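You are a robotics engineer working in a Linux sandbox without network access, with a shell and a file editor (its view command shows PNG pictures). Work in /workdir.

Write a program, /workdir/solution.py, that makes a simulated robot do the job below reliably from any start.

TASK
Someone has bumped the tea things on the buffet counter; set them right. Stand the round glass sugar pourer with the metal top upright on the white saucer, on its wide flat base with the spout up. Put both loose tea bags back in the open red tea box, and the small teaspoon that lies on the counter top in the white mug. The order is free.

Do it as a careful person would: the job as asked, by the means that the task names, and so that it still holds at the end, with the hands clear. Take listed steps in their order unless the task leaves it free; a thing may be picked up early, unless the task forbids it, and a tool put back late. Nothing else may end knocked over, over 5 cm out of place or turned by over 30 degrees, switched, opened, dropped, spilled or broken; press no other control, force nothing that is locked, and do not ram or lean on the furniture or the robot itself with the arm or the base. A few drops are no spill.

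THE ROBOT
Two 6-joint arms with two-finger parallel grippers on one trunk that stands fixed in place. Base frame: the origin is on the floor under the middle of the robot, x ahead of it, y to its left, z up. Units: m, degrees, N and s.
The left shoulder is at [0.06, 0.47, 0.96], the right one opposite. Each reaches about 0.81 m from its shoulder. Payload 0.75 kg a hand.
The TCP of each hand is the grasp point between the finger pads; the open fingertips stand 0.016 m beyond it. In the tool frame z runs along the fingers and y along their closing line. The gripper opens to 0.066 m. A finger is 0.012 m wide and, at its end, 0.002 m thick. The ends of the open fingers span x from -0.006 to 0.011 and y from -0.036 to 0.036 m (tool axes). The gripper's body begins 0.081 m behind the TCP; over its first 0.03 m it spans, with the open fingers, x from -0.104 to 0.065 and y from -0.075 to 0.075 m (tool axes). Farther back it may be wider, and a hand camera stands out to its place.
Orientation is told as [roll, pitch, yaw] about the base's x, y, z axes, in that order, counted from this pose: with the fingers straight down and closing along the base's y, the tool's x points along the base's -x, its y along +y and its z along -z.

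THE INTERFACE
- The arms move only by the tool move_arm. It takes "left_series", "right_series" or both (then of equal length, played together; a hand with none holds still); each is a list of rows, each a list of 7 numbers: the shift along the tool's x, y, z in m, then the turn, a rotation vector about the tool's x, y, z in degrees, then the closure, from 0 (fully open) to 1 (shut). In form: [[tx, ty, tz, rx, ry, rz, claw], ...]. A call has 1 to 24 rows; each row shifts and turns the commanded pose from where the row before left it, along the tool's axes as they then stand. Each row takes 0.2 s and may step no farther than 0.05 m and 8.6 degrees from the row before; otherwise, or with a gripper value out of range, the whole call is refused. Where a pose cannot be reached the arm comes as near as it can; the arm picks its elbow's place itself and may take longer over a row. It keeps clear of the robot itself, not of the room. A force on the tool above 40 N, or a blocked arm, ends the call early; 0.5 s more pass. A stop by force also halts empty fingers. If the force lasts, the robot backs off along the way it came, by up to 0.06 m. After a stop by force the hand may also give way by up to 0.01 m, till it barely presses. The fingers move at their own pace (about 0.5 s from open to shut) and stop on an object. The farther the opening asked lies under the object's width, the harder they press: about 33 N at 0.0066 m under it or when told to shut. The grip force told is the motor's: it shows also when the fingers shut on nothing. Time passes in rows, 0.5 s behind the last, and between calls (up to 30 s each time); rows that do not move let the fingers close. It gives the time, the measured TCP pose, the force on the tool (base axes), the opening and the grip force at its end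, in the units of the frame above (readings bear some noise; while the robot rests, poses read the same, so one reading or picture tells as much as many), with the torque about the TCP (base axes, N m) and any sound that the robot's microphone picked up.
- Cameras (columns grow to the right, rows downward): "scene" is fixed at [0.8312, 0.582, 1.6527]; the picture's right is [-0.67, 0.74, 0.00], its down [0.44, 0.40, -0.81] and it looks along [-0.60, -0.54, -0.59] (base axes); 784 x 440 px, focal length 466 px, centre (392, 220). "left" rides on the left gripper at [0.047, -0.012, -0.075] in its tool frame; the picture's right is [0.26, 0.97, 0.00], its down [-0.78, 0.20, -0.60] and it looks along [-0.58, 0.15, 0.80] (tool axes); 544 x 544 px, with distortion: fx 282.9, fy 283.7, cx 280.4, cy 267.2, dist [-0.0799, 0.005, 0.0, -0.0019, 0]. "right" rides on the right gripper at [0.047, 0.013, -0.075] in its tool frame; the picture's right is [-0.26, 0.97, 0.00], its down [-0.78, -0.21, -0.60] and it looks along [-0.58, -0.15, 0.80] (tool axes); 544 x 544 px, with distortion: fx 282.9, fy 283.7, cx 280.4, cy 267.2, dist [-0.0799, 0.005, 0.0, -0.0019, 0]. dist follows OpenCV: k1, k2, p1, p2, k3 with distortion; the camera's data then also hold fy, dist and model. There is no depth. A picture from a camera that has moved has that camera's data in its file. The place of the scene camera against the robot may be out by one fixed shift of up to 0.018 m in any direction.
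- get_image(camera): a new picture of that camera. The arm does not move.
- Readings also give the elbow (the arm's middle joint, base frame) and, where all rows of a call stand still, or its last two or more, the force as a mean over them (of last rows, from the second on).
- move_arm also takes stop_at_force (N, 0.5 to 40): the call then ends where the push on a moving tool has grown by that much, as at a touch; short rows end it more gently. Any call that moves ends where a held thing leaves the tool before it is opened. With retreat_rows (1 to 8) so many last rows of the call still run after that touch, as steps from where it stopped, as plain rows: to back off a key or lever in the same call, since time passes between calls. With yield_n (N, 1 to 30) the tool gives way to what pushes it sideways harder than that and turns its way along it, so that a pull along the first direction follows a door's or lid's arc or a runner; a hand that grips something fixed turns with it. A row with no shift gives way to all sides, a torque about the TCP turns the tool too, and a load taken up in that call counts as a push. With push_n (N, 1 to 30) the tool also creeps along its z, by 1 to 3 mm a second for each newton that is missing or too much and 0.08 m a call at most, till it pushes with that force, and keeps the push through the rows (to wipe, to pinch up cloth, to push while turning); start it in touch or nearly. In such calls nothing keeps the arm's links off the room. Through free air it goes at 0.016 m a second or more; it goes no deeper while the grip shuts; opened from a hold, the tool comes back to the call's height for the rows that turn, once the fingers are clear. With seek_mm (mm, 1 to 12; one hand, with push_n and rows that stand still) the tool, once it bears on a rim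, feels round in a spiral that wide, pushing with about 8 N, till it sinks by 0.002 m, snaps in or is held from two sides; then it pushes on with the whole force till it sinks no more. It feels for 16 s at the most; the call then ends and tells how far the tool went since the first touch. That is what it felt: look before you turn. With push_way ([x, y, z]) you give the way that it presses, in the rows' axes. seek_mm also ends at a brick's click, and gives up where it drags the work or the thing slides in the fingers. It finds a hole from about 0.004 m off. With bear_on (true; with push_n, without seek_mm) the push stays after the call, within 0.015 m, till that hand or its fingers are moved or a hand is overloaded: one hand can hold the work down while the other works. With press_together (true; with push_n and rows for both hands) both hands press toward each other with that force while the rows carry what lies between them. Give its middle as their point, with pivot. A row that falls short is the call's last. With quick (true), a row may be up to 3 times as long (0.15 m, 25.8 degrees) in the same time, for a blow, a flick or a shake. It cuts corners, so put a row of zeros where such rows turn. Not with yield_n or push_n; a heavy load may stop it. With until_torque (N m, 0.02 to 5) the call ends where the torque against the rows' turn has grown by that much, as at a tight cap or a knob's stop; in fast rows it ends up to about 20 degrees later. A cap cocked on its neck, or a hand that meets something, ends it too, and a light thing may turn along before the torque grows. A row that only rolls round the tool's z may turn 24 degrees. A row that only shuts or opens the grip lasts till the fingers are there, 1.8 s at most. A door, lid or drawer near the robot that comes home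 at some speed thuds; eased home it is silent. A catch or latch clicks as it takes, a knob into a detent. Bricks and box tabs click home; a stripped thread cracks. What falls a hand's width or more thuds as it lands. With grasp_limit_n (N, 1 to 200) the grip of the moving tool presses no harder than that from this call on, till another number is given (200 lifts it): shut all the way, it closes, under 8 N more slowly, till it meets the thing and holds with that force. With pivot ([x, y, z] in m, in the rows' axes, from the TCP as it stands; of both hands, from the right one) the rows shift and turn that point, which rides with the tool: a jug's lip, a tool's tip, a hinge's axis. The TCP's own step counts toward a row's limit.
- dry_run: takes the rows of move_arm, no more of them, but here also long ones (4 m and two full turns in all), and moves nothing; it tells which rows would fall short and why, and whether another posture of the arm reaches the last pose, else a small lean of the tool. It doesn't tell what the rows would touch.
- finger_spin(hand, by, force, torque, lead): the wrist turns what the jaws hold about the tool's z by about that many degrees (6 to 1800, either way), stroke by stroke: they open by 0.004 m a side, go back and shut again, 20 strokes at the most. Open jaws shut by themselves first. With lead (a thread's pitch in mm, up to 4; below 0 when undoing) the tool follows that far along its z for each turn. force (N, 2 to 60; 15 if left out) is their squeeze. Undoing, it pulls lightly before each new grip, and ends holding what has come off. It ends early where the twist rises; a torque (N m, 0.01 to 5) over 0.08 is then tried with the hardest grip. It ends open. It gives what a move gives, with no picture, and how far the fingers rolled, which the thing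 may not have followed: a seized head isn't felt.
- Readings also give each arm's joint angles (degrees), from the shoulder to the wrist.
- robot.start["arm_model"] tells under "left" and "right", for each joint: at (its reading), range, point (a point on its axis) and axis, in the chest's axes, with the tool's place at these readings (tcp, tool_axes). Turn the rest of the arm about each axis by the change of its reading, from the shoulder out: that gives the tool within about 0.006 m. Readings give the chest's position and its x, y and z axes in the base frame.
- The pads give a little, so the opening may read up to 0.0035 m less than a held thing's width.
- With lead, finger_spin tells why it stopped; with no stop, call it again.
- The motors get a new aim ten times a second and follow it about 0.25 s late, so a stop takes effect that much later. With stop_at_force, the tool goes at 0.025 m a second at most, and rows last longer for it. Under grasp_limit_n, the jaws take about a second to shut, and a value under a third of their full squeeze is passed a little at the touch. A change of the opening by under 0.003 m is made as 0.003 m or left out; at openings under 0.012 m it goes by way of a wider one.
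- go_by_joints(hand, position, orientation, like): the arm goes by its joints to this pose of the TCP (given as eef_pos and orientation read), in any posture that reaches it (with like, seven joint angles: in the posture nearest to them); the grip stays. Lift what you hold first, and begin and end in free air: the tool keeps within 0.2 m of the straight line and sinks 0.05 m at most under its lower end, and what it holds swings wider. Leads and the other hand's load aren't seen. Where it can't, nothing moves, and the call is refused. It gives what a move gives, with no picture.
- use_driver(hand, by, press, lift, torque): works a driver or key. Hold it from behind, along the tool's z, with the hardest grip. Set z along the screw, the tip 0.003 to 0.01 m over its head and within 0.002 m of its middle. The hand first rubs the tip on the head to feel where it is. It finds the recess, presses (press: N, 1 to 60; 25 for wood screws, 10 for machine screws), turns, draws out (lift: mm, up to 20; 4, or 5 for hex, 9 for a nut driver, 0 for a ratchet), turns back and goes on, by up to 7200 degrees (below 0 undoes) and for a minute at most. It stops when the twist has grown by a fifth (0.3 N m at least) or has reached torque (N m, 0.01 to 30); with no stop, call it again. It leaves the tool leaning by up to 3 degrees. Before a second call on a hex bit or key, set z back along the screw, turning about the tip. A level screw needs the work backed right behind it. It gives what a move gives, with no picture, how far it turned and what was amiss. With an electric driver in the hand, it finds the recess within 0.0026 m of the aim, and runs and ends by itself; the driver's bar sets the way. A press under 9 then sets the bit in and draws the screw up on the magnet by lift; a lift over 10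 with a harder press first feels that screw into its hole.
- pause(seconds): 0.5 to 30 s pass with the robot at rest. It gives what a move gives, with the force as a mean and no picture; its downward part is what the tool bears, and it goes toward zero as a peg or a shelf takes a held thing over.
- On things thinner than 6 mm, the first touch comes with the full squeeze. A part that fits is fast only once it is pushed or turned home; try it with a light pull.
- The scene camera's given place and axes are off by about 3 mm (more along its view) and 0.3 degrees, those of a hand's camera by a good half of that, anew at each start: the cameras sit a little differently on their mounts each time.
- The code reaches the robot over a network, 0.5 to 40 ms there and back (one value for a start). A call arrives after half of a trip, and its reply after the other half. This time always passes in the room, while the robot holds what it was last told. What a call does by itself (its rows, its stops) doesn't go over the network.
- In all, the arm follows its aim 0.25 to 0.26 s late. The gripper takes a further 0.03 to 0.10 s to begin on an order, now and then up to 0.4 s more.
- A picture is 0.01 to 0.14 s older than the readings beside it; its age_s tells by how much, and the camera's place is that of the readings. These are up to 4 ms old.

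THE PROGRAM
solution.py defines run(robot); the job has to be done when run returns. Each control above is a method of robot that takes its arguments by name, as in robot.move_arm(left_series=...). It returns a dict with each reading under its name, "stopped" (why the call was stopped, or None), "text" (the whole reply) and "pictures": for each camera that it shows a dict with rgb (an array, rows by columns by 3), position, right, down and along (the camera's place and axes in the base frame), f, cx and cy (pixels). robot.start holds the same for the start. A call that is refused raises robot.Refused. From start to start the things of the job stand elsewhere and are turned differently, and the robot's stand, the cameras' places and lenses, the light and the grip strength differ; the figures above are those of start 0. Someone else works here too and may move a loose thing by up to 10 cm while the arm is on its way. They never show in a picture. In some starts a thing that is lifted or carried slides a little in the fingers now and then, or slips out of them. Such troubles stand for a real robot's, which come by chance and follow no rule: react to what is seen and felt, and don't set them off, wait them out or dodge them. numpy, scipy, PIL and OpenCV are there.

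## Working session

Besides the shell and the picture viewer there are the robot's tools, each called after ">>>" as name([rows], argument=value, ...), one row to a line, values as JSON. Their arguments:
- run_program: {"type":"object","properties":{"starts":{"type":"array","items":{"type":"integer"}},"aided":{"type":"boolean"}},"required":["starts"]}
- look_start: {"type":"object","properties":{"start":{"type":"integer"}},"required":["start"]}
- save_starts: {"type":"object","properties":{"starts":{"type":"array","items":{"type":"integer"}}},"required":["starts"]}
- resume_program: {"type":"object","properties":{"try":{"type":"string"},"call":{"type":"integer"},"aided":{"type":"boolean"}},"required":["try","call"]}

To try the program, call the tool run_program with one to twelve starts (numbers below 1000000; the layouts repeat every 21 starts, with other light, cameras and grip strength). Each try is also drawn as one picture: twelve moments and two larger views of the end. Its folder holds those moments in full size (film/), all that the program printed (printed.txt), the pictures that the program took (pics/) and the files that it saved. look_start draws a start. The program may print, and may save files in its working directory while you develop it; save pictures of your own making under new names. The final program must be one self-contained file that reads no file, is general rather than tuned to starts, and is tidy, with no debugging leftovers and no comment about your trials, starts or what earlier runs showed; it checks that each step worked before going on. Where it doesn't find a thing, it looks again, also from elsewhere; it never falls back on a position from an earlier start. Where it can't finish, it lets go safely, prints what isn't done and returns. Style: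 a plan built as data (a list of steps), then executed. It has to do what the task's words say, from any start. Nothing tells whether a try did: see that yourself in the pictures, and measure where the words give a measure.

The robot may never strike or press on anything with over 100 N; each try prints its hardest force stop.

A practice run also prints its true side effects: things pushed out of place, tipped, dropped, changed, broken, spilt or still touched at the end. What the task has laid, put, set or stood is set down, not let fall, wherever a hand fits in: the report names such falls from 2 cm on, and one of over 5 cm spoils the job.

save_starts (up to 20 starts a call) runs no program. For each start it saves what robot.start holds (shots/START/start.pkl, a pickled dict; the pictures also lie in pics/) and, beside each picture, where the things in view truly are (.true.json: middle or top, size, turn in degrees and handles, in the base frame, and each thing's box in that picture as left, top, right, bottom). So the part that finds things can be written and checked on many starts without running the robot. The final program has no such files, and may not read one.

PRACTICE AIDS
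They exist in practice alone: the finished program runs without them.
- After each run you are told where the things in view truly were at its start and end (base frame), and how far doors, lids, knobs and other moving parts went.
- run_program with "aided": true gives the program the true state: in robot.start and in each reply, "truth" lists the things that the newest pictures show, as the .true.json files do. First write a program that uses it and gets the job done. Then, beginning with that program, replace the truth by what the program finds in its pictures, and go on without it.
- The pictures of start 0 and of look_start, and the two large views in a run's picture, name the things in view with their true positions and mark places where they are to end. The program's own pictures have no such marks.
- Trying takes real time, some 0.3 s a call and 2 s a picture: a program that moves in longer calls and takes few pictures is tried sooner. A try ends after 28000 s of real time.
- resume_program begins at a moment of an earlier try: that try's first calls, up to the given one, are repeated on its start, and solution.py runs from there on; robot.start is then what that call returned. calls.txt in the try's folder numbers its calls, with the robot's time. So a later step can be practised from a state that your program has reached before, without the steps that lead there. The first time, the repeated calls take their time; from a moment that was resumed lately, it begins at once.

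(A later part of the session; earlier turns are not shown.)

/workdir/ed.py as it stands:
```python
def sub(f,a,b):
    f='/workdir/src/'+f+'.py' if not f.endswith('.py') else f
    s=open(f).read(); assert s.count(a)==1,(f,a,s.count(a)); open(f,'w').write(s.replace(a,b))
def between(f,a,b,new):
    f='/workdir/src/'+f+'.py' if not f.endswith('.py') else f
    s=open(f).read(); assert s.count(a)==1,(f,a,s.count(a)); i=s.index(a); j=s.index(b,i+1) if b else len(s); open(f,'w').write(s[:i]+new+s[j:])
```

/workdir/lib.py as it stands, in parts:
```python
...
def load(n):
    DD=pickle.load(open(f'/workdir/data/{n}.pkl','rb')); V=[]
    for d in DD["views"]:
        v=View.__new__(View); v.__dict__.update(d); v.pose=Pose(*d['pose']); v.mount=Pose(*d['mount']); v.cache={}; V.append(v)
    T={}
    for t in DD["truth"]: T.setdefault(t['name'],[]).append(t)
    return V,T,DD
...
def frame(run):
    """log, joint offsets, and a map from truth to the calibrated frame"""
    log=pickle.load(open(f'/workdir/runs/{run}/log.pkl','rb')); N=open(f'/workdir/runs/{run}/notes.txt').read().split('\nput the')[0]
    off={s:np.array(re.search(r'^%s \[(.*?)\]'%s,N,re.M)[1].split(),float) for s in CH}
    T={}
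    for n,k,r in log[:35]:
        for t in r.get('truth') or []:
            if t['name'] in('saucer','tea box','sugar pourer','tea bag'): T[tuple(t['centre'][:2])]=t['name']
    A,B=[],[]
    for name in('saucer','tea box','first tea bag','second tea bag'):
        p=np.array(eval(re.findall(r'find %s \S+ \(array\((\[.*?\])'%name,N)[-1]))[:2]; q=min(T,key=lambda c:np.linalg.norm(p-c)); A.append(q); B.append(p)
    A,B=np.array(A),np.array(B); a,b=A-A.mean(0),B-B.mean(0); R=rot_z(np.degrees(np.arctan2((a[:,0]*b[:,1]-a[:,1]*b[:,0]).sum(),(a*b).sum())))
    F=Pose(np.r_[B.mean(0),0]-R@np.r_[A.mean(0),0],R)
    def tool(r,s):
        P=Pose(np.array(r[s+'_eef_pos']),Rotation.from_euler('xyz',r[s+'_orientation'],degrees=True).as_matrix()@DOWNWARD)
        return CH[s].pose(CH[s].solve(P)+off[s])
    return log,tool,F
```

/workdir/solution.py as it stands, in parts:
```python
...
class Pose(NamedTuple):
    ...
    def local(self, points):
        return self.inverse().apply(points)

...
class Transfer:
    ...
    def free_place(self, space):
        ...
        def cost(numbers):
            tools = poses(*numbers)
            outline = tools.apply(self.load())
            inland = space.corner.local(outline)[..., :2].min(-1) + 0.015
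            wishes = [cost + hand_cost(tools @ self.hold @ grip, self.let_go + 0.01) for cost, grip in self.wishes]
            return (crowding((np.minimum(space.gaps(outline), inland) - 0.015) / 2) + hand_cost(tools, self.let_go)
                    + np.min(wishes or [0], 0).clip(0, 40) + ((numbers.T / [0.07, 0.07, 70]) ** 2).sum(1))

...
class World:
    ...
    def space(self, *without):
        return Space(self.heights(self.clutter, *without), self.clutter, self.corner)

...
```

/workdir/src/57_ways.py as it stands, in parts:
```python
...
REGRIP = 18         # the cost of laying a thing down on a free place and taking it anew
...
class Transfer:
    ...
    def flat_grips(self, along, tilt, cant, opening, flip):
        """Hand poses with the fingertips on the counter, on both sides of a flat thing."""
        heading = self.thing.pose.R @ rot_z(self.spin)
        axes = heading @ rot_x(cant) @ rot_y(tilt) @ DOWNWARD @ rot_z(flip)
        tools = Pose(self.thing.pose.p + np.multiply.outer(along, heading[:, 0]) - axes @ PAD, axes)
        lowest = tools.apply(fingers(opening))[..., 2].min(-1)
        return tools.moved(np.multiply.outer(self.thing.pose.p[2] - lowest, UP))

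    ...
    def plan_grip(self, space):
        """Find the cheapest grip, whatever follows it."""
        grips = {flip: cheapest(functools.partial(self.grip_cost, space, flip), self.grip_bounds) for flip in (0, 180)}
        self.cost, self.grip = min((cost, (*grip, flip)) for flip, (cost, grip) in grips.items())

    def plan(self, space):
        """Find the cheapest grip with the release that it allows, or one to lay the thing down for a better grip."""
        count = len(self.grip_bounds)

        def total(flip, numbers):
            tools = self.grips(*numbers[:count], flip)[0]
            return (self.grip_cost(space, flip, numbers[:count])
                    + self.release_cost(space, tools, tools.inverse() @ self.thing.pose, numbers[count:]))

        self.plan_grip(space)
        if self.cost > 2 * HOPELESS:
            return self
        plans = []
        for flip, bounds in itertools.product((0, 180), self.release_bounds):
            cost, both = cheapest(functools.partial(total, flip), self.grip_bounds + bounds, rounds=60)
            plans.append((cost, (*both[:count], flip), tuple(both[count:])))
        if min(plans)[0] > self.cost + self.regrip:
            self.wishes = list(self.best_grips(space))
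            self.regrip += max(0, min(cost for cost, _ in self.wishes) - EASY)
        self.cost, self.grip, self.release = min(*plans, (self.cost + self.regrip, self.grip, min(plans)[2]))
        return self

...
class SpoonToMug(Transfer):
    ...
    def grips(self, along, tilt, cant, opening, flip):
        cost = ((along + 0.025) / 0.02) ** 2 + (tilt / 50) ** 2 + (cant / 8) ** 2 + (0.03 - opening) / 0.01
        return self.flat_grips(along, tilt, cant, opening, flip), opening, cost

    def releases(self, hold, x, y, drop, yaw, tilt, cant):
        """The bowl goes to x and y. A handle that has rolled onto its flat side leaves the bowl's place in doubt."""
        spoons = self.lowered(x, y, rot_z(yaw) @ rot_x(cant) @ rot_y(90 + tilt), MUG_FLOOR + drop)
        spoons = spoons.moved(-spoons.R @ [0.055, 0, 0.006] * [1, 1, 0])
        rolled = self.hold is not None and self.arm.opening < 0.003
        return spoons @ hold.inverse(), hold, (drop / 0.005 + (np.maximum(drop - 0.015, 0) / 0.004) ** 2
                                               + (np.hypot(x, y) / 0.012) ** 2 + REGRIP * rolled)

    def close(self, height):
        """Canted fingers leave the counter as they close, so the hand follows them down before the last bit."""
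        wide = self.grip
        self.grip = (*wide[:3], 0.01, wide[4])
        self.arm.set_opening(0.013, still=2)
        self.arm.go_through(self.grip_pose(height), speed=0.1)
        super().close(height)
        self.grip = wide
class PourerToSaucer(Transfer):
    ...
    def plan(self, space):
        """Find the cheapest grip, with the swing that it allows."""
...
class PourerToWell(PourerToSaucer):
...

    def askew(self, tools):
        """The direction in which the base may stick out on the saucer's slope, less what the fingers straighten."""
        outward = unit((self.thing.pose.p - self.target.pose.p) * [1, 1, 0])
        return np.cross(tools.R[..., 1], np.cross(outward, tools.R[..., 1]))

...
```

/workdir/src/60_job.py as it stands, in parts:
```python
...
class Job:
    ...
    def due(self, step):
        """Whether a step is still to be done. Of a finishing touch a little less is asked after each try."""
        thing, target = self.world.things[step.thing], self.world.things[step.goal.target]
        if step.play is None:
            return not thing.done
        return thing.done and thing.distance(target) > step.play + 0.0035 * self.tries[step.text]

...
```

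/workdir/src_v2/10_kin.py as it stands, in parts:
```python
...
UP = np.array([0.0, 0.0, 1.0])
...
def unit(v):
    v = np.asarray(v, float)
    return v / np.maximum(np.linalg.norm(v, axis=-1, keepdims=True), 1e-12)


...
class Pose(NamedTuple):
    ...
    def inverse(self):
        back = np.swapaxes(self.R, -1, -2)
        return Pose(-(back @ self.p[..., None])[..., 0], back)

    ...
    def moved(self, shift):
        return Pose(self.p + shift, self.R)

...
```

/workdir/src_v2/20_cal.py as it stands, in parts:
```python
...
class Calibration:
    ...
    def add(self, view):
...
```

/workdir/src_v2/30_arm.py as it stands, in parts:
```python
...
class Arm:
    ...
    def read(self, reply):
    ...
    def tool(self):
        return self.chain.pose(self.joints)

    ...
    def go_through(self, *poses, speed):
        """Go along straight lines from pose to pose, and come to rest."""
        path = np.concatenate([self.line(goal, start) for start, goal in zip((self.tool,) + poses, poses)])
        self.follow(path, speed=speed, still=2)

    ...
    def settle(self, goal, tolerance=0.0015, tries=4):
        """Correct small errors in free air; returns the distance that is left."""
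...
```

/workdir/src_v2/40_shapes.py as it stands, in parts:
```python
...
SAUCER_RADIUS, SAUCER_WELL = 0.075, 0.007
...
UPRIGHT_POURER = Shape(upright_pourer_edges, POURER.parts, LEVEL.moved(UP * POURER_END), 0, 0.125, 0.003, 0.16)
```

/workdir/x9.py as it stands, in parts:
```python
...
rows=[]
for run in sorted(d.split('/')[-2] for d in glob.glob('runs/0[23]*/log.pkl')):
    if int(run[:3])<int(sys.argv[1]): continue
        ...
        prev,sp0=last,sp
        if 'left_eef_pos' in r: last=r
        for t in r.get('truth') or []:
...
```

```bash
cd /workdir && cat dry.py ed.py build.sh final.py ev.sh n.sh; cp -r src src_v3
```

```text
"""dry.py N..: the whole job kinematically on layout N with perception bypassed."""
import sys,runpy,pickle,os,glob,mock,numpy as np,time
for n in sys.argv[1:]:
    S=runpy.run_path('/workdir/solution.py'); S=S['run'].__globals__; J=S['Job']; S['NOSAVE']=True
    import u7
    V,DD,th,C,h=u7.setup(int(n)+100 if int(n)<100 else int(n))
    def survey(s,v):
        w=s.world
        if w.corner is not None: return
        bags=iter(('first tea bag','second tea bag'))
        for t in th: w.things[next(bags) if t.name=='tea bag' else t.name].pose=S['Pose'](*t.pose)
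        w.corner,w.clutter=S['Pose'](*C),h
        for k,a in s.arms.items(): a.offsets=np.degrees(DD['errors'][k][:6]); a.synchronise()
        for st in S['PLAN']:
            if os.environ.get('ONLY','') not in st.thing:
                w.things[st.thing].done=True
                if 'pourer' not in st.thing: w.things[st.thing].pose=None
    J.survey=survey; S['World'].find=lambda s,*a,**k:True; J.confirm=lambda *a:True; S['World'].watch_neighbours=lambda *a:None
    S['World'].pourer_stands=lambda *a:True; S['World'].sightings=lambda *a:[]; S['spoon_in']=lambda m,v:S['Find'](float(os.environ.get('SC',1)),S['Pose'](m.p+[0,0,.075],S['rot_y'](90))); S['nearby']=lambda s,p,*a:S['Find'](1,p)
    S['Transfer'].holding=lambda s:s.hold is not None; S['spy']=lambda *a:None
    osh=S['Arm'].shut
    def shut(s,f): osh(s,f); s.opening=.054 if f in(6,20) else .005; s.claw=1-s.opening/.066
    S['Arm'].shut=shut
    log=pickle.load(open('/workdir/runs/019_start28/log.pkl','rb')); d=f'/tmp/mock{n}'; os.makedirs(d,exist_ok=True); os.chdir(d); t0=time.time()
    try: S['run'](mock.Mock(S,log,0,True))
    finally:
        os.chdir('/workdir'); keep=os.environ.get('G','plan|release|swing|TROUBLE|FAULT|route|viewpoint|free|escape|rror').split('|')
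        print(f'== {n} {time.time()-t0:.0f}s\n'+'\n'.join(l for l in open(d+'/notes.txt').read().split('\n') if any(k in l for k in keep)),flush=True)
def sub(f,a,b):
    f='/workdir/src/'+f+'.py' if not f.endswith('.py') else f
    s=open(f).read(); assert s.count(a)==1,(f,a,s.count(a)); open(f,'w').write(s.replace(a,b))
def between(f,a,b,new):
    f='/workdir/src/'+f+'.py' if not f.endswith('.py') else f
    s=open(f).read(); assert s.count(a)==1,(f,a,s.count(a)); i=s.index(a); j=s.index(b,i+1) if b else len(s); open(f,'w').write(s[:i]+new+s[j:])
#!/bin/bash
# build.sh [exp.py] : dev build with recorder
cd /workdir; (for f in src/*.py $1; do cat $f; echo; echo; done; cat rec.py) > solution.py
"""Builds the final solution.py from src/, without the development lines."""
import glob,re,ast,collections
parts=[]
for f in sorted(glob.glob('/workdir/src/*.py')):
    parts.append('\n'.join(l for l in open(f).read().split('\n') if not l.endswith('#dbg')).strip('\n'))
s=parts[0]+'\n\n'+'\n\n\n'.join(parts[1:])+'\n'
open('/workdir/solution.py','w').write(s)
for i,l in enumerate(s.split('\n'),1):
    if len(l)>120 or re.search(r'\b(note|spy)\(|FINAL|\s$',l): print(i,len(l),l.strip()[:130])
T=ast.parse(s)
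for fn in ast.walk(T):
    if isinstance(fn,ast.FunctionDef):
        st={n.id for n in ast.walk(fn) if isinstance(n,ast.Name) and isinstance(n.ctx,ast.Store)}|{a.arg for a in fn.args.args}
        ld={n.id for n in ast.walk(fn) if isinstance(n,ast.Name) and isinstance(n.ctx,ast.Load)}
        if st-ld-{'_','self'}: print('unused in',fn.name,st-ld-{'_','self'})
C=collections.Counter(re.findall(r'[A-Za-z_]\w*',re.sub(r'""".*?"""|#[^\n]*','',s,flags=re.S)))
names={n.name for n in ast.walk(T) if isinstance(n,(ast.FunctionDef,ast.ClassDef))}|{n.id for n in ast.walk(T) if isinstance(n,ast.Name) and isinstance(n.ctx,ast.Store)}|{n.attr for n in ast.walk(T) if isinstance(n,ast.Attribute) and isinstance(n.ctx,ast.Store)}|{a.asname or a.name for n in ast.walk(T) if isinstance(n,(ast.Import,ast.ImportFrom)) for a in n.names}
print('once',[n for n in names if C[n]<2 and not n.startswith('__')],len(s.split('\n')),'lines')
#!/bin/bash
for d in /workdir/runs/$1_start*; do s=${d##*start}; echo "== $s $(./n.sh $1 $s '^put the first' rss | grep -E 'after off|spoon in mug' | sed 's/ after off target//; s/ call.*//; s/tilt None//; s/ spoon in mug/ sp/; s/\.\([] ]\)/\1/g' | tr -d '\n')"; ./n.sh $1 $s "^put the first" "rss" | grep -E "FAULT|TROUBLE|STOP|MOVED|route|stalled|shut 0.0 |find.*\[0.(0[2-9]|1)" | cut -c1-100 | awk '!/^FAULT/ || !t {print} {t=/^TROUBLE/}'; done
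#!/bin/bash
# n.sh 022 1070 from to
sed -n "/$3/,/$4/p" /workdir/runs/$1_start$2/notes.txt | grep -v "TEXT" | sed 's/the commanded pose is now.*//; s/(the readings are.*//; s/array//; s/  */ /g' | cut -c1-150
```

```bash
cd /workdir && nproc && ./build.sh && (for n in 14 19 9 18 0 12; do ONLY=teaspoon G='plan|release|TROUBLE|FAULT|free|gripgap' python3 dry.py $n > /tmp/d$n.txt 2>&1 & done; wait; cat /tmp/d{14,19,9,18,0,12}.txt | cut -c1-150)
```

```text
2
Traceback (most recent call last):
  File "/workdir/dry.py", line 6, in <module>
    V,DD,th,C,h=u7.setup(int(n)+100 if int(n)<100 else int(n))
                ~~~~~~~~^^^^^^^^^^^^^^^^^^^^^^^^^^^^^^^^^^^^^^
  File "/workdir/u7.py", line 6, in setup
    V,T,DD,th=things_of(n); f=f'/tmp/clut{n}.pkl'
              ~~~~~~~~~^^^
  File "/workdir/u5.py", line 4, in things_of
    V,T,DD=load(n); th=[]
           ~~~~^^^
  File "/workdir/lib.py", line 6, in load
    DD=pickle.load(open(f'/workdir/data/{n}.pkl','rb')); V=[]
                   ~~~~^^^^^^^^^^^^^^^^^^^^^^^^^^^^^^^
FileNotFoundError: [Errno 2] No such file or directory: '/workdir/data/114.pkl'
Traceback (most recent call last):
  File "/workdir/dry.py", line 6, in <module>
    V,DD,th,C,h=u7.setup(int(n)+100 if int(n)<100 else int(n))
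                ~~~~~~~~^^^^^^^^^^^^^^^^^^^^^^^^^^^^^^^^^^^^^^
  File "/workdir/u7.py", line 6, in setup
    V,T,DD,th=things_of(n); f=f'/tmp/clut{n}.pkl'
              ~~~~~~~~~^^^
  File "/workdir/u5.py", line 4, in things_of
    V,T,DD=load(n); th=[]
           ~~~~^^^
  File "/workdir/lib.py", line 6, in load
    DD=pickle.load(open(f'/workdir/data/{n}.pkl','rb')); V=[]
                   ~~~~^^^^^^^^^^^^^^^^^^^^^^^^^^^^^^^
FileNotFoundError: [Errno 2] No such file or directory: '/workdir/data/119.pkl'
Traceback (most recent call last):
  File "/workdir/dry.py", line 6, in <module>
    V,DD,th,C,h=u7.setup(int(n)+100 if int(n)<100 else int(n))
                ~~~~~~~~^^^^^^^^^^^^^^^^^^^^^^^^^^^^^^^^^^^^^^
  File "/workdir/u7.py", line 6, in setup
    V,T,DD,th=things_of(n); f=f'/tmp/clut{n}.pkl'
              ~~~~~~~~~^^^
  File "/workdir/u5.py", line 4, in things_of
    V,T,DD=load(n); th=[]
           ~~~~^^^
  File "/workdir/lib.py", line 6, in load
    DD=pickle.load(open(f'/workdir/data/{n}.pkl','rb')); V=[]
                   ~~~~^^^^^^^^^^^^^^^^^^^^^^^^^^^^^^^
FileNotFoundError: [Errno 2] No such file or directory: '/workdir/data/109.pkl'
Traceback (most recent call last):
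  File "/workdir/dry.py", line 6, in <module>
    V,DD,th,C,h=u7.setup(int(n)+100 if int(n)<100 else int(n))
                ~~~~~~~~^^^^^^^^^^^^^^^^^^^^^^^^^^^^^^^^^^^^^^
  File "/workdir/u7.py", line 6, in setup
    V,T,DD,th=things_of(n); f=f'/tmp/clut{n}.pkl'
              ~~~~~~~~~^^^
  File "/workdir/u5.py", line 4, in things_of
    V,T,DD=load(n); th=[]
           ~~~~^^^
  File "/workdir/lib.py", line 6, in load
    DD=pickle.load(open(f'/workdir/data/{n}.pkl','rb')); V=[]
                   ~~~~^^^^^^^^^^^^^^^^^^^^^^^^^^^^^^^
FileNotFoundError: [Errno 2] No such file or directory: '/workdir/data/118.pkl'
Traceback (most recent call last):
  File "/workdir/dry.py", line 6, in <module>
    V,DD,th,C,h=u7.setup(int(n)+100 if int(n)<100 else int(n))
                ~~~~~~~~^^^^^^^^^^^^^^^^^^^^^^^^^^^^^^^^^^^^^^
  File "/workdir/u7.py", line 6, in setup
    V,T,DD,th=things_of(n); f=f'/tmp/clut{n}.pkl'
              ~~~~~~~~~^^^
  File "/workdir/u5.py", line 4, in things_of
    V,T,DD=load(n); th=[]
           ~~~~^^^
  File "/workdir/lib.py", line 6, in load
    DD=pickle.load(open(f'/workdir/data/{n}.pkl','rb')); V=[]
                   ~~~~^^^^^^^^^^^^^^^^^^^^^^^^^^^^^^^
FileNotFoundError: [Errno 2] No such file or directory: '/workdir/data/100.pkl'
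Traceback (most recent call last):
  File "/workdir/dry.py", line 6, in <module>
    V,DD,th,C,h=u7.setup(int(n)+100 if int(n)<100 else int(n))
                ~~~~~~~~^^^^^^^^^^^^^^^^^^^^^^^^^^^^^^^^^^^^^^
  File "/workdir/u7.py", line 6, in setup
    V,T,DD,th=things_of(n); f=f'/tmp/clut{n}.pkl'
              ~~~~~~~~~^^^
  File "/workdir/u5.py", line 4, in things_of
    V,T,DD=load(n); th=[]
           ~~~~^^^
  File "/workdir/lib.py", line 6, in load
    DD=pickle.load(open(f'/workdir/data/{n}.pkl','rb')); V=[]
                   ~~~~^^^^^^^^^^^^^^^^^^^^^^^^^^^^^^^
FileNotFoundError: [Errno 2] No such file or directory: '/workdir/data/112.pkl'
```

```bash
cd /workdir && ls data | tr '\n' ' '; echo; python3 -c "
import glob,os
for f in sorted(glob.glob('data/*.pkl')):
    n=os.path.basename(f)[:-4]
    if n.isdigit(): print(n,int(n)%21,end='; ')
"; cat mkdata.py u7.py u5.py lib.py | head -80
```

```text
021_start42.pkl 021_start45.pkl 021_start56.pkl 021_start58.pkl 022_start1055.pkl 022_start1058.pkl 022_start1064.pkl 022_start1070.pkl 121.pkl 122.pkl 123.pkl 124.pkl 125.pkl 126.pkl 127.pkl 128.pkl 129.pkl 130.pkl 131.pkl 132.pkl 133.pkl 134.pkl 135.pkl 136.pkl 137.pkl 138.pkl 139.pkl 140.pkl 141.pkl 21.pkl 22.pkl 23.pkl 24.pkl 25.pkl 26.pkl 27.pkl 28.pkl 29.pkl 30.pkl 31.pkl 32.pkl 33.pkl 34.pkl 35.pkl 36.pkl 37.pkl 38.pkl 39.pkl 40.pkl 41.pkl fits21.pkl fits32.pkl held.pkl mugs.pkl mugscores.pkl mugviews.pkl 
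121 16; 122 17; 123 18; 124 19; 125 20; 126 0; 127 1; 128 2; 129 3; 130 4; 131 5; 132 6; 133 7; 134 8; 135 9; 136 10; 137 11; 138 12; 139 13; 140 14; 141 15; 21 0; 22 1; 23 2; 24 3; 25 4; 26 5; 27 6; 28 7; 29 8; 30 9; 31 10; 32 11; 33 12; 34 13; 35 14; 36 15; 37 16; 38 17; 39 18; 40 19; 41 20; """calibrated survey views + truth -> data/N.pkl"""
from lib import *
import os
from mock import Mock
os.makedirs('data',exist_ok=True)
for d in sorted(glob.glob('runs/01[23]_start*')):
    n=int(d.split('start')[1]); log=pickle.load(open(d+'/log.pkl','rb'))
    M=Mock(globals(),log,0); arms={s:Arm(M,s) for s in ('right','left')}; cal=Calibration({s:a.chain for s,a in arms.items()})
    T={}
    for m,k,r in log:
        for t in (r.get('truth') or {}).get('things',[]) if isinstance(r.get('truth'),dict) else r.get('truth') or []: T[(t['name'],tuple(t['centre']))]=t
        if m=='get_image':
            a=arms[k['camera']]; a.robot=type('R',(),{'get_image':staticmethod(lambda camera:r)}); cal.add(a.look())
        else:
            for a in arms.values(): a.read(r)
    cal.solve()
    pickle.dump(dict(views=[{k:(tuple(x) if isinstance(x,Pose) else x) for k,x in v.__dict__.items()} for v in cal.views],truth=list(T.values()),points=cal.points,errors=cal.errors),open(f'data/{n}.pkl','wb'))
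from u5 import *
import os
class A(Arm):
    def __init__(s,side,DD): s.side=side; s.chain=CH[side]; s.offsets=np.degrees(DD['errors'][side][:6])
def setup(n):
    V,T,DD,th=things_of(n); f=f'/tmp/clut{n}.pkl'
    if not os.path.exists(f):
        C=counter_corner(V,th); pickle.dump((tuple(C),clutter_heights(V,th,C)),open(f,'wb'))
    C,h=pickle.load(open(f,'rb')); return V,DD,th,Pose(*C),h
if __name__=='__main__':
  kinds=os.environ.get('K','bsp')
  for n in map(int,sys.argv[1:]):
    V,DD,th,C,h=setup(n); by=lambda k:[t for t in th if t.name==k]; left=list(th)
    for K,cls,t,g,sides in [('b',BagToBoxByItsEnds if 'e' in kinds else BagToBox,b,by('tea box')[0],['left']) for b in by('tea bag')]+[('s',SpoonToMug,by('teaspoon')[0],by('mug')[0],['right']),('p',PourerToSaucer,by('sugar pourer')[0],by('saucer')[0],['right','left'])]:
        left.remove(t)
        if K not in kinds: continue
        t0=time.time(); sp=Space(np.max([h]+[o.heights() for o in left],0),C); t1=time.time(); tr=cls(t,g)
        for side in sides:
            a=A(side,DD); c,x,y=tr.plan(a,sp); G,op,gc=tr.grips(*x); hold=G.inverse()@t.pose; Rl,hold,rc=tr.releases(hold,*y)
            g1=hand_gaps(sp,G,op).min(); g2=hand_gaps(sp,Rl,tr.width+tr.let_go,hold.apply(tr.outline) if tr.inside else None).min()
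            f=lambda v:' '.join('%.0f'%(k*1000 if abs(k)<.07 else k) for k in v)
            print(n,K,side[0],'c%.1f'%c,'gap %.0f %.0f'%(g1*1e3,g2*1e3),'x',f(x),'y',f(y),'el %.0f %.0f'%(a.chain.solve(G)[2],a.chain.solve(Rl)[2]),'%.0fs'%(time.time()-t1),flush=True)
from lib import *
SH={'saucer':SAUCER,'mug':MUG,'tea box':BOX,'tea bag':BAG,'teaspoon':SPOON,'sugar pourer':POURER}
def things_of(n):
    V,T,DD=load(n); th=[]
    for nm,t,p in DD['fits']:
        P=Pose(*p)
        if nm=='mug': P=Pose(P.p,rot_z(t['yaw']))
        if nm=='tea bag': P=Pose(P.p,P.R@rot_z(90))
        th.append(Thing(nm,SH[nm],pose=P))
    return V,T,DD,th
def hshow(h,z=1):
    im=cv2.applyColorMap(np.clip((h-.9)/.135*255,0,255).astype(np.uint8),cv2.COLORMAP_TURBO)[...,::-1].copy(); return im
if __name__=='__main__':
  ims=[]
  for n in map(int,sys.argv[1:]):
    V,T,DD,th=things_of(n); t0=time.time(); C=counter_corner(V,th); h=clutter_heights(V,th,C); print(n,C.p,bearing(C.R[:,0]),time.time()-t0); top=C.local(GROUND)[...,:2].min(-1)>0; feet=np.any([t.heights()>0 for t in th],0)
    im=hshow(h); im[feet&~ndimage.binary_erosion(feet)]=255; im[top&~ndimage.binary_erosion(top)]=(255,0,255)
    ims.append(cv2.resize(im[::-1,::-1][:200],None,fx=1.25,fy=1.25,interpolation=cv2.INTER_NEAREST))
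  sheet(ims,4)
import glob,pickle,json,sys,time
for _f in sorted(glob.glob('/workdir/src/*.py')): exec(compile(open(_f).read(),_f,'exec'))
np.set_printoptions(precision=4,suppress=True,linewidth=160)
CH={'left':Chain([0.06,0.47,0.96]),'right':Chain([0.06,-0.47,0.96])}
def load(n):
    DD=pickle.load(open(f'/workdir/data/{n}.pkl','rb')); V=[]
    for d in DD["views"]:
        v=View.__new__(View); v.__dict__.update(d); v.pose=Pose(*d['pose']); v.mount=Pose(*d['mount']); v.cache={}; V.append(v)
    T={}
    for t in DD["truth"]: T.setdefault(t['name'],[]).append(t)
    return V,T,DD
def sheet(ims,cols,name='pics/m.png'):
    h=max(i.shape[0] for i in ims); w=max(i.shape[1] for i in ims); M=np.zeros((-(-len(ims)//cols)*h,cols*w,3),np.uint8)
    for k,i in enumerate(ims):
        if i.ndim==2: i=np.repeat(i[...,None],3,2)
        M[k//cols*h:k//cols*h+i.shape[0],k%cols*w:k%cols*w+i.shape[1]]=np.clip(i,0,255)
    cv2.imwrite('/workdir/'+name,M[...,::-1])
def centre_of(name,t):
    c=np.array(t['centre'])
    return c+rot_z(t['yaw'])@[-0.019,0,0] if name=='mug' else c
def draw(v,shape,pose,im=None,col=(0,255,0),zoom=1):
    im=v.rgb.copy() if im is None else im
```

```bash
cd /workdir && cat > dr.sh <<'E'
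#!/bin/bash
# dr.sh layouts... : dry runs by layout number
cd /workdir
for l in "$@"; do n=$(( l>=16 ? 105+l : 126+l )); echo $n; done | OMP_NUM_THREADS=1 xargs -P2 -I{} sh -c 'python3 dry.py {} > /tmp/d{}.txt 2>&1'
for l in "$@"; do n=$(( l>=16 ? 105+l : 126+l )); echo -n "L$l "; sed 's/  */ /g' /tmp/d$n.txt | cut -c1-130; done
E
chmod +x dr.sh; ONLY=teaspoon G='plan|release|TROUBLE|FAULT|free|gripgap' ./dr.sh 14 19 9 18 0 12
```

```text
L14 == 140 20s
 plan right SpoonToMug 16.7 [ -0.044 30.913 6.092 0.03 180. ] 0
 plan left SpoonToMug 7.3 [ -0.043 10.892 11.367 0.03 180. ] 0
 gripgap 17.3 [-51. 44. 50. 1. 70. -49.]
 release 3.3 [ 0. -0.002 0.004 98.071 -19.143 -4.261] el 64
 plan left PourerToWell 1.5 [ 0.048 26.875 -1.987 0.012 -7.002 0. ] 0
 gripgap 20.7 [ -32. 37. 64. -25. 66. -112.]
L19 A try to centre the sugar pourer on the saucer was given up: the right arm cannot go straight there.
A try to centre the sugar pourer on the saucer was given up: the right arm cannot go straight there.
A try to centre the sugar pourer on the saucer was given up: the right arm cannot go straight there.
A try to centre the sugar pourer on the saucer was given up: the right arm cannot go straight there.
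A try to centre the sugar pourer on the saucer was given up: the right arm cannot go straight there.
A try to centre the sugar pourer on the saucer was given up: the right arm cannot go straight there.
Not done: centre the sugar pourer on the saucer (the right arm cannot go straight there).
== 124 22s
 plan right SpoonToMug 3.3 [ -0.04 -36.18 -1.563 0.03 180. ] 0
 gripgap 15.0 [ 60. 17. 104. -43. 51. -92.]
 release 1.6 [ -0. 0. 0.004 -130.431 -10.694 1.383] el 111
 plan right PourerToWell 14.9 [ 0.045 -22.463 -22.348 0.003 -56.842 0. ] 0
 plan left PourerToWell 47.2 [ 0.045 29.553 -36.36 0.003 -17.726 180. ] 0
 gripgap 3.1 [ 42. 45. 48. -7. 56. -34.]
TROUBLE the right arm cannot go straight there 32
FAULT the right arm cannot go straight there
 plan right PourerToWell 14.9 [ 0.045 -22.463 -22.348 0.003 -56.842 0. ] 0
 plan left PourerToWell 47.2 [ 0.045 29.553 -36.36 0.003 -17.726 180. ] 0
 gripgap 3.1 [ 42. 45. 48. -7. 56. -34.]
TROUBLE the right arm cannot go straight there 41
FAULT the right arm cannot go straight there
 plan right PourerToWell 14.9 [ 0.045 -22.463 -22.348 0.003 -56.842 0. ] 0
 plan left PourerToWell 47.2 [ 0.045 29.553 -36.36 0.003 -17.726 180. ] 0
 gripgap 3.1 [ 42. 45. 48. -7. 56. -34.]
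TROUBLE the right arm cannot go straight there 50
FAULT the right arm cannot go straight there
 plan right PourerToWell 14.9 [ 0.045 -22.463 -22.348 0.003 -56.842 0. ] 0
 plan left PourerToWell 47.2 [ 0.045 29.553 -36.36 0.003 -17.726 180. ] 0
 gripgap 3.1 [ 42. 45. 48. -7. 56. -34.]
TROUBLE the right arm cannot go straight there 59
FAULT the right arm cannot go straight there
 plan right PourerToWell 14.9 [ 0.045 -22.463 -22.348 0.003 -56.842 0. ] 0
 plan left PourerToWell 47.2 [ 0.045 29.553 -36.36 0.003 -17.726 180. ] 0
 gripgap 3.1 [ 42. 45. 48. -7. 56. -34.]
TROUBLE the right arm cannot go straight there 68
FAULT the right arm cannot go straight there
 plan right PourerToWell 14.9 [ 0.045 -22.463 -22.348 0.003 -56.842 0. ] 0
 plan left PourerToWell 47.2 [ 0.045 29.553 -36.36 0.003 -17.726 180. ] 0
 gripgap 3.1 [ 42. 45. 48. -7. 56. -34.]
TROUBLE the right arm cannot go straight there 77
FAULT the right arm cannot go straight there
L9 == 135 23s
 plan right SpoonToMug 10.6 [ -0.031 11.132 13.034 0.03 180. ] 0
 plan left SpoonToMug 22.8 [ -0.015 42.988 11.951 0.03 180. ] 0
 gripgap 8.5 [ 51. 42. 54. -17. 88. 53.]
 release 4.5 [ -0.002 0. 0.015 150.223 -22.071 -5.263] el 88
 plan right PourerToWell 31.7 [ 0.043 -25.351 -20.411 0.003 14.892 0. ] 0
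 plan left PourerToWell 19.0 [ 0.043 52.367 0.519 0.003 57.03 180. ] 0
 gripgap 1.6 [-33. 51. 47. -51. 58. 74.]
L18 == 123 12s
 plan right SpoonToMug 2.3 [ -0.029 -33.601 -0.893 0.03 180. ] 0
 gripgap 22.8 [ 47. 11. 111. -37. 37. -115.]
 release 1.6 [ -0. 0. 0.004 -138.046 -9.49 0.945] el 107
 plan right PourerToWell 5.7 [ 0.046 -8.391 -28.177 0.008 55.74 0. ] 0
 gripgap 16.8 [ 39. 42. 54. -10. 56. -54.]
L0 == 126 12s
 plan right SpoonToMug 3.6 [ -0.039 -35.709 2.076 0.03 180. ] 0
 gripgap 12.7 [ 48. 9. 115. -44. 40. -96.]
 release 1.6 [ 0. -0. 0.004 -139.952 -11.214 -0.835] el 117
 plan right PourerToWell 7.1 [ 0.05 -2.137 -30.743 0.008 -14.01 0. ] 0
 gripgap 11.6 [ 38. 43. 54. -22. 61. -39.]
L12 A try to centre the sugar pourer on the saucer was given up: the right arm cannot go straight there.
A try to centre the sugar pourer on the saucer was given up: the right arm cannot go straight there.
A try to centre the sugar pourer on the saucer was given up: the right arm cannot go straight there.
A try to centre the sugar pourer on the saucer was given up: the right arm cannot go straight there.
A try to centre the sugar pourer on the saucer was given up: the right arm cannot go straight there.
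A try to centre the sugar pourer on the saucer was given up: the right arm cannot go straight there.
Not done: centre the sugar pourer on the saucer (the right arm cannot go straight there).
== 138 21s
 plan right SpoonToMug 4.6 [ -0.044 11.25 2.772 0.03 180. ] 0
 gripgap 14.4 [ 41. 40. 57. -10. 77. 50.]
 release 2.5 [ -0. -0.002 0.004 125.136 -19.462 -2.575] el 84
 plan right PourerToWell 9.6 [ 0.044 -23.632 -35.752 0.006 49.119 0. ] 0
 plan left PourerToWell 86.6 [ 0.056 34.811 -47.996 0.003 7.508 180. ] 0
 gripgap 18.2 [ 37. 46. 51. -9. 41. -48.]
TROUBLE the right arm cannot go straight there 31
FAULT the right arm cannot go straight there
 plan right PourerToWell 9.6 [ 0.044 -23.632 -35.752 0.006 49.119 0. ] 0
 plan left PourerToWell 86.6 [ 0.056 34.811 -47.996 0.003 7.508 180. ] 0
 gripgap 18.2 [ 37. 46. 51. -9. 41. -48.]
TROUBLE the right arm cannot go straight there 40
FAULT the right arm cannot go straight there
 plan right PourerToWell 9.6 [ 0.044 -23.632 -35.752 0.006 49.119 0. ] 0
 plan left PourerToWell 86.6 [ 0.056 34.811 -47.996 0.003 7.508 180. ] 0
 gripgap 18.2 [ 37. 46. 51. -9. 41. -48.]
TROUBLE the right arm cannot go straight there 49
FAULT the right arm cannot go straight there
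 plan right PourerToWell 9.6 [ 0.044 -23.632 -35.752 0.006 49.119 0. ] 0
 plan left PourerToWell 86.6 [ 0.056 34.811 -47.996 0.003 7.508 180. ] 0
 gripgap 18.2 [ 37. 46. 51. -9. 41. -48.]
TROUBLE the right arm cannot go straight there 58
FAULT the right arm cannot go straight there
 plan right PourerToWell 9.6 [ 0.044 -23.632 -35.752 0.006 49.119 0. ] 0
 plan left PourerToWell 86.6 [ 0.056 34.811 -47.996 0.003 7.508 180. ] 0
 gripgap 18.2 [ 37. 46. 51. -9. 41. -48.]
TROUBLE the right arm cannot go straight there 67
FAULT the right arm cannot go straight there
 plan right PourerToWell 9.6 [ 0.044 -23.632 -35.752 0.006 49.119 0. ] 0
 plan left PourerToWell 86.6 [ 0.056 34.811 -47.996 0.003 7.508 180. ] 0
 gripgap 18.2 [ 37. 46. 51. -9. 41. -48.]
TROUBLE the right arm cannot go straight there 76
FAULT the right arm cannot go straight there
```

```bash
cd /workdir && sed -i 's/l>=16 ? 105+l : 126+l/121+l/g' dr.sh && python3 - <<'E'
from ed import sub
sub('/workdir/dry.py',"    import u7\n","    import u7\n    del S['PLAN'][4:]\n")
E
cat > y1.py <<'E'
exec(open('lib.py').read())
rows=[]
for run in sorted(d.split('/')[-2] for d in glob.glob('runs/0[23]*/log.pkl')):
    if int(run[:3])<21: continue
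    log=pickle.load(open(f'runs/{run}/log.pkl','rb')); P=S=None; seen=set()
    for i,(n,k,r) in enumerate(log):
        got=False
        for t in r.get('truth') or []:
            if t['name']=='sugar pourer': P=t; got=True
            if t['name']=='saucer': S=t
        if got and S and n=='get_image' and abs(P['centre'][2]-.975)<.003 and min(last['left_gripper_width'],last['right_gripper_width'])>.064:
            d=np.linalg.norm(np.subtract(P['centre'],S['centre'])[:2])*1000; key=(round(d),P.get('tilt'))
            if key not in seen: seen.add(key); rows.append((round(d,1),P.get('tilt'),P['centre'][2],run[9:]))
        if 'left_eef_pos' in r: last=r
print('; '.join('%s t%s'%r[:2] for r in sorted(rows,key=lambda r:r[0])))
E
python3 y1.py; for s in 7351 7364; do ./n.sh 031 $s '^stand the' rss | grep -E 'stands|centre|plan|set|shut|lifted|after' | cut -c1-140; done
```

```text
0.0 t0; 1.0 t0; 1.0 t0; 1.4 t0; 1.4 t0; 1.4 t0; 2.0 t0; 2.2 t0; 2.2 t0; 2.8 t0; 2.8 t0; 3.0 t0; 3.2 t0; 3.2 t0; 3.6 t0; 4.0 t0; 4.1 t0; 4.5 t0; 5.0 t0; 5.8 t0; 5.8 t0; 6.1 t0; 6.4 t0; 7.2 t0; 8.0 t0; 8.0 t0; 8.0 t0; 8.1 t0; 8.1 t0; 8.1 t0; 8.2 t0; 8.2 t3; 8.5 t3; 8.5 t0; 8.5 t0; 8.5 t4; 8.5 t0; 8.6 t4; 9.0 t0; 9.0 t0; 9.0 t0; 9.1 t0; 9.1 t0; 9.1 t0; 9.2 t0; 9.2 t4; 9.2 t4; 9.2 t0; 9.2 t4; 9.5 t0; 9.5 t0; 9.5 t0; 9.8 t4; 10.0 t0; 10.8 t5; 11.0 t4; 11.0 t5; 11.2 t5; 11.4 t4; 11.4 t5; 11.4 t5; 12.0 t5; 12.0 t5; 12.2 t5; 12.2 t5; 13.9 t6; 14.3 t7; 14.9 t7; 16.5 t7; 16.8 t8
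 plan left PourerToSaucer 4.8 [ 0.044 8.222 -19.913 0.009 -84.176 0. ] 0
 shut 0.0536 6.9 [ 0. 0.9 -1.7]
 lifted true-expected [ 9. -15. -2.] tilt 9 op 0.0532
 set [ 1.1 -2.6 4.8] 0.0532 [-2.9 1.9 1.9]
 set true-expected [ 7. -13. -2.] tilt 7 op 0.0532
 stands [-0.1418 -6.8902 74.5 ]
 after off target [ 3. -11. 66.] tilt 5 call 133
centre the sugar pourer on the saucer 134
 plan left PourerToWell 0.8 [ 0.052 -15.591 0.113 0.01 -2.358 180. ] 0
 shut 0.0549 18.6 [ 0.2 -0.7 0.4]
 lifted true-expected [ 9. -5. 1.] tilt 5 op 0.0549
 set [ 0.2 -0.6 0.1] 0.0549 [ 10.6 -26. 5. ]
 set true-expected [ 8. -4. 1.] tilt 6 op 0.0549
 stands [-1.5877 -6.1178 74.5 ]
 after off target [ 2. -9. 66.] tilt 4 call 157
 stands [ 2.3795 -6.611 74.5 ]
 plan right PourerToSaucer 37.7 [ 0.043 -16.48 -32.384 0.004 55.731 0. ] 0
 plan left PourerToSaucer 24.7 [ 0.043 54.168 -0.457 0.003 12.94 180. ] 0
 plan right PourerToSaucer 37.7 [ 0.043 -16.48 -32.384 0.004 55.731 0. ] 1
 plan left PourerToSaucer 24.7 [ 0.043 54.168 -0.457 0.003 12.94 180. ] 1
 shut 0.0533 6.3 [-0.3 0.9 -1.7]
 lifted true-expected [ 5. -3. -9.] tilt 15 op 0.0532
 set [ 1. -3. 13.4] 0.0533 [ 4.7 -4.3 10.3]
 set true-expected [ 2. -0. -9.] tilt 12 op 0.0533
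 stands [ 3.5173 -13.0552 74.5 ]
 after off target [ 5. -16. 67.] tilt 8 call 202
centre the sugar pourer on the saucer 203
 plan left PourerToWell 1.5 [ 0.05 -50.9 -0.082 0.012 -0.142 180. ] 0
 shut 0.0538 19.0 [ 0.7 -1.7 1.1]
 lifted true-expected [ 0. -3. 3.] tilt 8 op 0.0538
 set [-0.3 -0.6 -0.3] 0.0536 [ 2.7 -8.9 4.6]
 set true-expected [-0. -3. 3.] tilt 8 op 0.0536
 stands [ 0.6819 -6.3493 74.5 ]
 after off target [ 1. -12. 66.] tilt 5 call 232
 stands [ 1.5168 -6.7063 74.5 ]
 stands [ 1.8563 -6.4324 74.5 ]
 stands [ 1.3437 -6.2584 74.5 ]
 stands [ 2.3786 -6.7895 74.5 ]
```

```bash
cd /workdir && cat > y2.py <<'E'
exec(open('lib.py').read())
run,a,b=sys.argv[1],int(sys.argv[2]),int(sys.argv[3])
log=pickle.load(open(f'runs/{run}/log.pkl','rb'))
for i,(n,k,r) in enumerate(log):
    if not a<=i<=b: continue
    T={t['name']:t for t in r.get('truth') or []}
    s='left' if 'left_series' in k else 'right'
    f=lambda nm:(np.round(np.array(T[nm]['centre'])*1000).astype(int).tolist(),T[nm].get('tilt')) if nm in T else None
    if n=='move_arm': print(i,len(k[s+'_series']),np.round(np.array(r[s+'_eef_pos'])*1000,0),round(r[s+'_gripper_width']*1000,1),r[s+'_contact_force'],f('sugar pourer'),f('saucer'))
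E
python3 y2.py 031_start7351 142 156; python3 y2.py 031_start7364 215 231
```

```text
143 7 [ 314.   32. 1046.] 66.1 [10.9, -24.6, 8.6] ([323, 36, 976], 5) ([320, 47, 910], 0)
144 6 [ 313.   31. 1034.] 66.1 [11.2, -24.4, 6.5] ([323, 36, 976], 5) ([320, 47, 910], 0)
145 2 [ 313.   31. 1034.] 54.9 [6.3, -13.0, 1.2] ([323, 36, 976], 5) ([320, 47, 910], 0)
146 2 [ 313.   31. 1034.] 54.9 [5.5, -12.7, 0.4] ([323, 36, 976], 5) ([320, 47, 910], 0)
147 7 [ 313.   34. 1034.] 54.9 [11.8, -28.0, 3.2] ([322, 40, 976], 4) ([320, 47, 910], 0)
148 3 [ 312.   36. 1034.] 54.9 [4.8, -11.4, -6.9] ([322, 41, 976], 4) ([320, 47, 910], 0)
149 3 [ 312.   36. 1036.] 54.9 [5.1, -13.9, -4.1] ([322, 41, 978], 5) ([320, 47, 910], 0)
150 3 [ 312.   37. 1041.] 54.9 [10.6, -23.8, 2.2] ([322, 41, 983], 5) ([320, 47, 910], 0)
151 2 [ 312.   36. 1042.] 54.9 [12.5, -24.9, 2.2] ([322, 41, 984], 5) ([320, 47, 910], 0)
152 4 [ 312.   36. 1034.] 54.9 [10.6, -26.0, 5.0] ([322, 41, 976], 6) ([320, 47, 910], 0)
154 4 [ 313.   38. 1038.] 65.8 [6.5, -17.0, 2.9] ([322, 38, 976], 4) ([320, 47, 910], 0)
155 9 [ 314.   39. 1118.] 65.8 [-10.1, 22.8, -15.9] ([322, 38, 976], 4) ([320, 47, 910], 0)
156 9 [ 302.   30. 1128.] 65.8 [5.3, -26.1, 9.3] ([322, 38, 976], 4) ([320, 47, 910], 0)
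215 2 [ 444.    9. 1043.] 65.9 [-6.8, 15.6, -1.9] ([449, 14, 977], 8) ([444, 30, 910], 0)
216 2 [ 443.   10. 1049.] 65.9 [9.2, -17.0, -1.0] ([449, 14, 977], 8) ([444, 30, 910], 0)
217 7 [ 444.    7. 1036.] 65.9 [2.9, -4.2, 6.4] ([449, 14, 977], 8) ([444, 30, 910], 0)
218 4 [ 443.    7. 1035.] 65.9 [9.6, -25.0, 2.4] ([449, 14, 977], 8) ([444, 30, 910], 0)
219 2 [ 443.    8. 1035.] 53.8 [6.4, -12.4, -0.3] ([449, 13, 977], 7) ([444, 30, 910], 1)
220 2 [ 443.    8. 1035.] 53.8 [4.8, -11.4, 0.3] ([449, 13, 977], 7) ([444, 30, 910], 1)
221 9 [ 436.   16. 1034.] 53.8 [12.2, -26.8, -2.1] ([441, 21, 977], 7) ([444, 30, 910], 0)
222 3 [ 436.   16. 1034.] 53.8 [11.1, -25.3, -1.5] ([440, 21, 977], 7) ([444, 30, 910], 0)
223 3 [ 437.   17. 1036.] 53.8 [8.3, -19.6, -4.4] ([441, 23, 979], 6) ([444, 30, 910], 0)
224 3 [ 438.   16. 1041.] 53.8 [0.0, 0.2, -12.5] ([442, 21, 984], 7) ([444, 30, 910], 0)
225 2 [ 438.   16. 1044.] 53.8 [11.2, -27.1, -1.2] ([443, 21, 987], 8) ([444, 30, 910], 0)
226 2 [ 438.   16. 1044.] 53.8 [11.2, -27.4, -1.7] ([443, 21, 987], 8) ([444, 30, 910], 0)
227 5 [ 437.   16. 1034.] 53.6 [2.7, -8.9, 4.6] ([442, 21, 977], 8) ([444, 30, 910], 0)
229 4 [ 438.   16. 1035.] 65.7 [0.8, -3.9, 2.7] ([445, 18, 976], 5) ([444, 30, 910], 0)
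230 8 [ 438.   22. 1116.] 65.7 [-11.2, 21.8, -9.8] ([445, 18, 976], 5) ([444, 30, 910], 0)
231 5 [ 450.   13. 1131.] 65.7 [1.4, -4.4, 8.2] ([445, 18, 976], 5) ([444, 30, 910], 0)
```

```bash
cd /workdir && python3 - <<'E'
from ed import *
between('57_ways',"    def askew(self, tools):",None,'''    def plan(self, space):
        self.plan_grip(space)
        return self

    def release_pose(self, height=0.0):
        """Leaning on the saucer's slope, it has its base farther out than its neck, so that goes past the middle."""
        inward = unit((self.target.pose.p - self.thing.pose.p) * [1, 1, 0])
        aim = self.target.pose.p + UP * (SAUCER_WELL + height) + 0.005 * inward
        return UPRIGHT_POURER.rest.moved(aim) @ self.hold.inverse()

    def lift(self, space):
        for pose in (self.arm.tool.moved(self.entry * UP), self.release_pose(self.entry)):
            self.arm.go_through(pose, speed=0.12)
            self.arm.settle(pose)
''')
sub('60_job',"step.play + 0.0035 * self.tries[step.text]","step.play + 0.0017 * self.tries[step.text]")
sub('57_ways','''        cost = ((along + 0.025) / 0.02) ** 2 + (tilt / 50) ** 2 + (cant / 8) ** 2 + (0.03 - opening) / 0.01
        return self.flat_grips(along, tilt, cant, opening, flip), opening, cost
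''','''        """Toward the handle's low end, the upper one of two canted fingers passes over it and rolls it over."""
        too_canted = np.maximum(np.abs(cant) - np.interp(along, (-0.035, 0), (7, 14)), 0)
        cost = (((along + 0.025) / 0.02) ** 2 + (tilt / 50) ** 2 + (cant / 8) ** 2 + (too_canted / 2) ** 2
                + (0.03 - opening) / 0.01)
        return self.flat_grips(along, tilt, cant, opening, flip), opening, cost
''')
sub('57_ways','''        rolled = self.hold is not None and self.arm.opening < 0.003
        return spoons @ hold.inverse(), hold, (drop / 0.005 + (np.maximum(drop - 0.015, 0) / 0.004) ** 2
                                               + (np.hypot(x, y) / 0.012) ** 2 + REGRIP * rolled)
''','''        return spoons @ hold.inverse(), hold, (drop / 0.005 + (np.maximum(drop - 0.015, 0) / 0.004) ** 2
                                               + (np.hypot(x, y) / (0.004 if self.rolled() else 0.012)) ** 2)

    def rolled(self):
        return self.hold is not None and self.arm.opening < 0.003

    def free_place(self, space):
        """A spoon that has rolled meets the counter with its bowl's edge, and so a little sooner."""
        return super().free_place(space).moved(0.008 * self.rolled() * UP)
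''')
E
./build.sh; ONLY=teaspoon G='plan|release|TROUBLE|FAULT|free|gripgap' ./dr.sh 14 19 9 18 0 12
```

```text
L14 == 135 21s
 plan right SpoonToMug 12.2 [ -0.023 7.502 10.693 0.03 180. ] 0
 plan left SpoonToMug 22.8 [ -0.013 43.138 11.411 0.03 180. ] 0
 gripgap 6.3 [ 50. 41. 55. -12. 88. 52.]
 release 5.8 [ -0. -0.001 0.016 144.02 -20.576 -3.85 ] el 84
L19 == 140 18s
 plan right SpoonToMug 16.5 [ -0.045 32.117 6.259 0.03 180. ] 0
 plan left SpoonToMug 8.6 [ -0.043 12.599 8.503 0.03 180. ] 0
 gripgap 11.1 [-52. 45. 48. 4. 72. -51.]
 release 3.5 [ 0.002 -0.001 0.005 98.232 -20.46 -2.283] el 67
L9 A try to put the teaspoon in the mug was given up: the teaspoon needs another grip.
== 130 22s
 plan right SpoonToMug 23.4 [ 0.012 34.035 1.574 0.03 180. ] 0
 plan left SpoonToMug 243.1 [ 0.015 9.857 13.998 0.016 0. ] 0
 gripgap 10.6 [ 50. 12. 109. -28. 30. 43.]
 release 41.3 [ -0.007 -0.015 0.028 -189.181 -24.889 -1.903] el 130
TROUBLE the teaspoon needs another grip 13
 free place [ 0.4331 -0.1465 0.903 ] [ 0.4211 -0.1248 0.903 ] [ 0.0248 30.9085]
FAULT the teaspoon needs another grip
 plan right SpoonToMug 5.8 [ -0.04 2.902 7.589 0.03 180. ] 0
 gripgap 9.6 [41. 40. 57. -7. 87. 45.]
 release 2.1 [ 0. -0. 0.004 136.241 -15.666 -2.355] el 94
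L18 == 139 11s
 plan right SpoonToMug 7.0 [ -0.029 -18.498 -9.255 0.029 180. ] 0
 gripgap 6.4 [ 59. 37. 64. -20. 71. -137.]
 release 1.7 [ -0.001 0. 0.004 -55.571 -10.485 1.835] el 73
L0 == 121 11s
 plan right SpoonToMug 5.9 [ -0.03 -12.284 8.695 0.03 180. ] 0
 gripgap 7.9 [49. 38. 62. 3. 95. 47.]
 release 1.9 [ 0.001 -0.001 0.004 -197.429 -11.43 -2.575] el 111
L12 == 133 12s
 plan right SpoonToMug 6.6 [ -0.039 3.241 8.188 0.03 180. ] 0
 gripgap 8.4 [51. 39. 58. -8. 87. 49.]
 release 2.1 [ -0. -0. 0.004 146.691 -16.281 -2.646] el 94
```

```bash
cd /workdir && python3 - <<'E'
from ed import *
sub('57_ways',"inland = space.corner.local(outline)[..., :2].min(-1) + 0.015","inland = space.corner.local(outline)[..., :2].min(-1) / 2 + 0.015")
E
./build.sh; python3 -c "import ast;ast.parse(open('solution.py').read())"; ONLY=teaspoon G='plan|release|TROUBLE|FAULT|free|gripgap' ./dr.sh 9; df -h /workdir | tail -1
```

```text
L9 A try to put the teaspoon in the mug was given up: the teaspoon needs another grip.
== 130 23s
 plan right SpoonToMug 23.4 [ 0.012 34.035 1.574 0.03 180. ] 0
 plan left SpoonToMug 243.1 [ 0.015 9.857 13.998 0.016 0. ] 0
 gripgap 10.6 [ 50. 12. 109. -28. 30. 43.]
 release 41.3 [ -0.007 -0.015 0.028 -189.181 -24.889 -1.903] el 130
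TROUBLE the teaspoon needs another grip 13
 free place [ 0.4304 -0.1364 0.903 ] [ 0.4211 -0.1248 0.903 ] [ 0.0149 34.9082]
FAULT the teaspoon needs another grip
 plan right SpoonToMug 5.7 [ -0.044 4.171 4.615 0.025 180. ] 0
 gripgap 9.0 [41. 39. 58. -6. 84. 49.]
 release 1.8 [ -0.001 -0. 0.004 130.415 -15.053 -1.616] el 91
/dev/vda        252G  9.4G   72G  12% /
```

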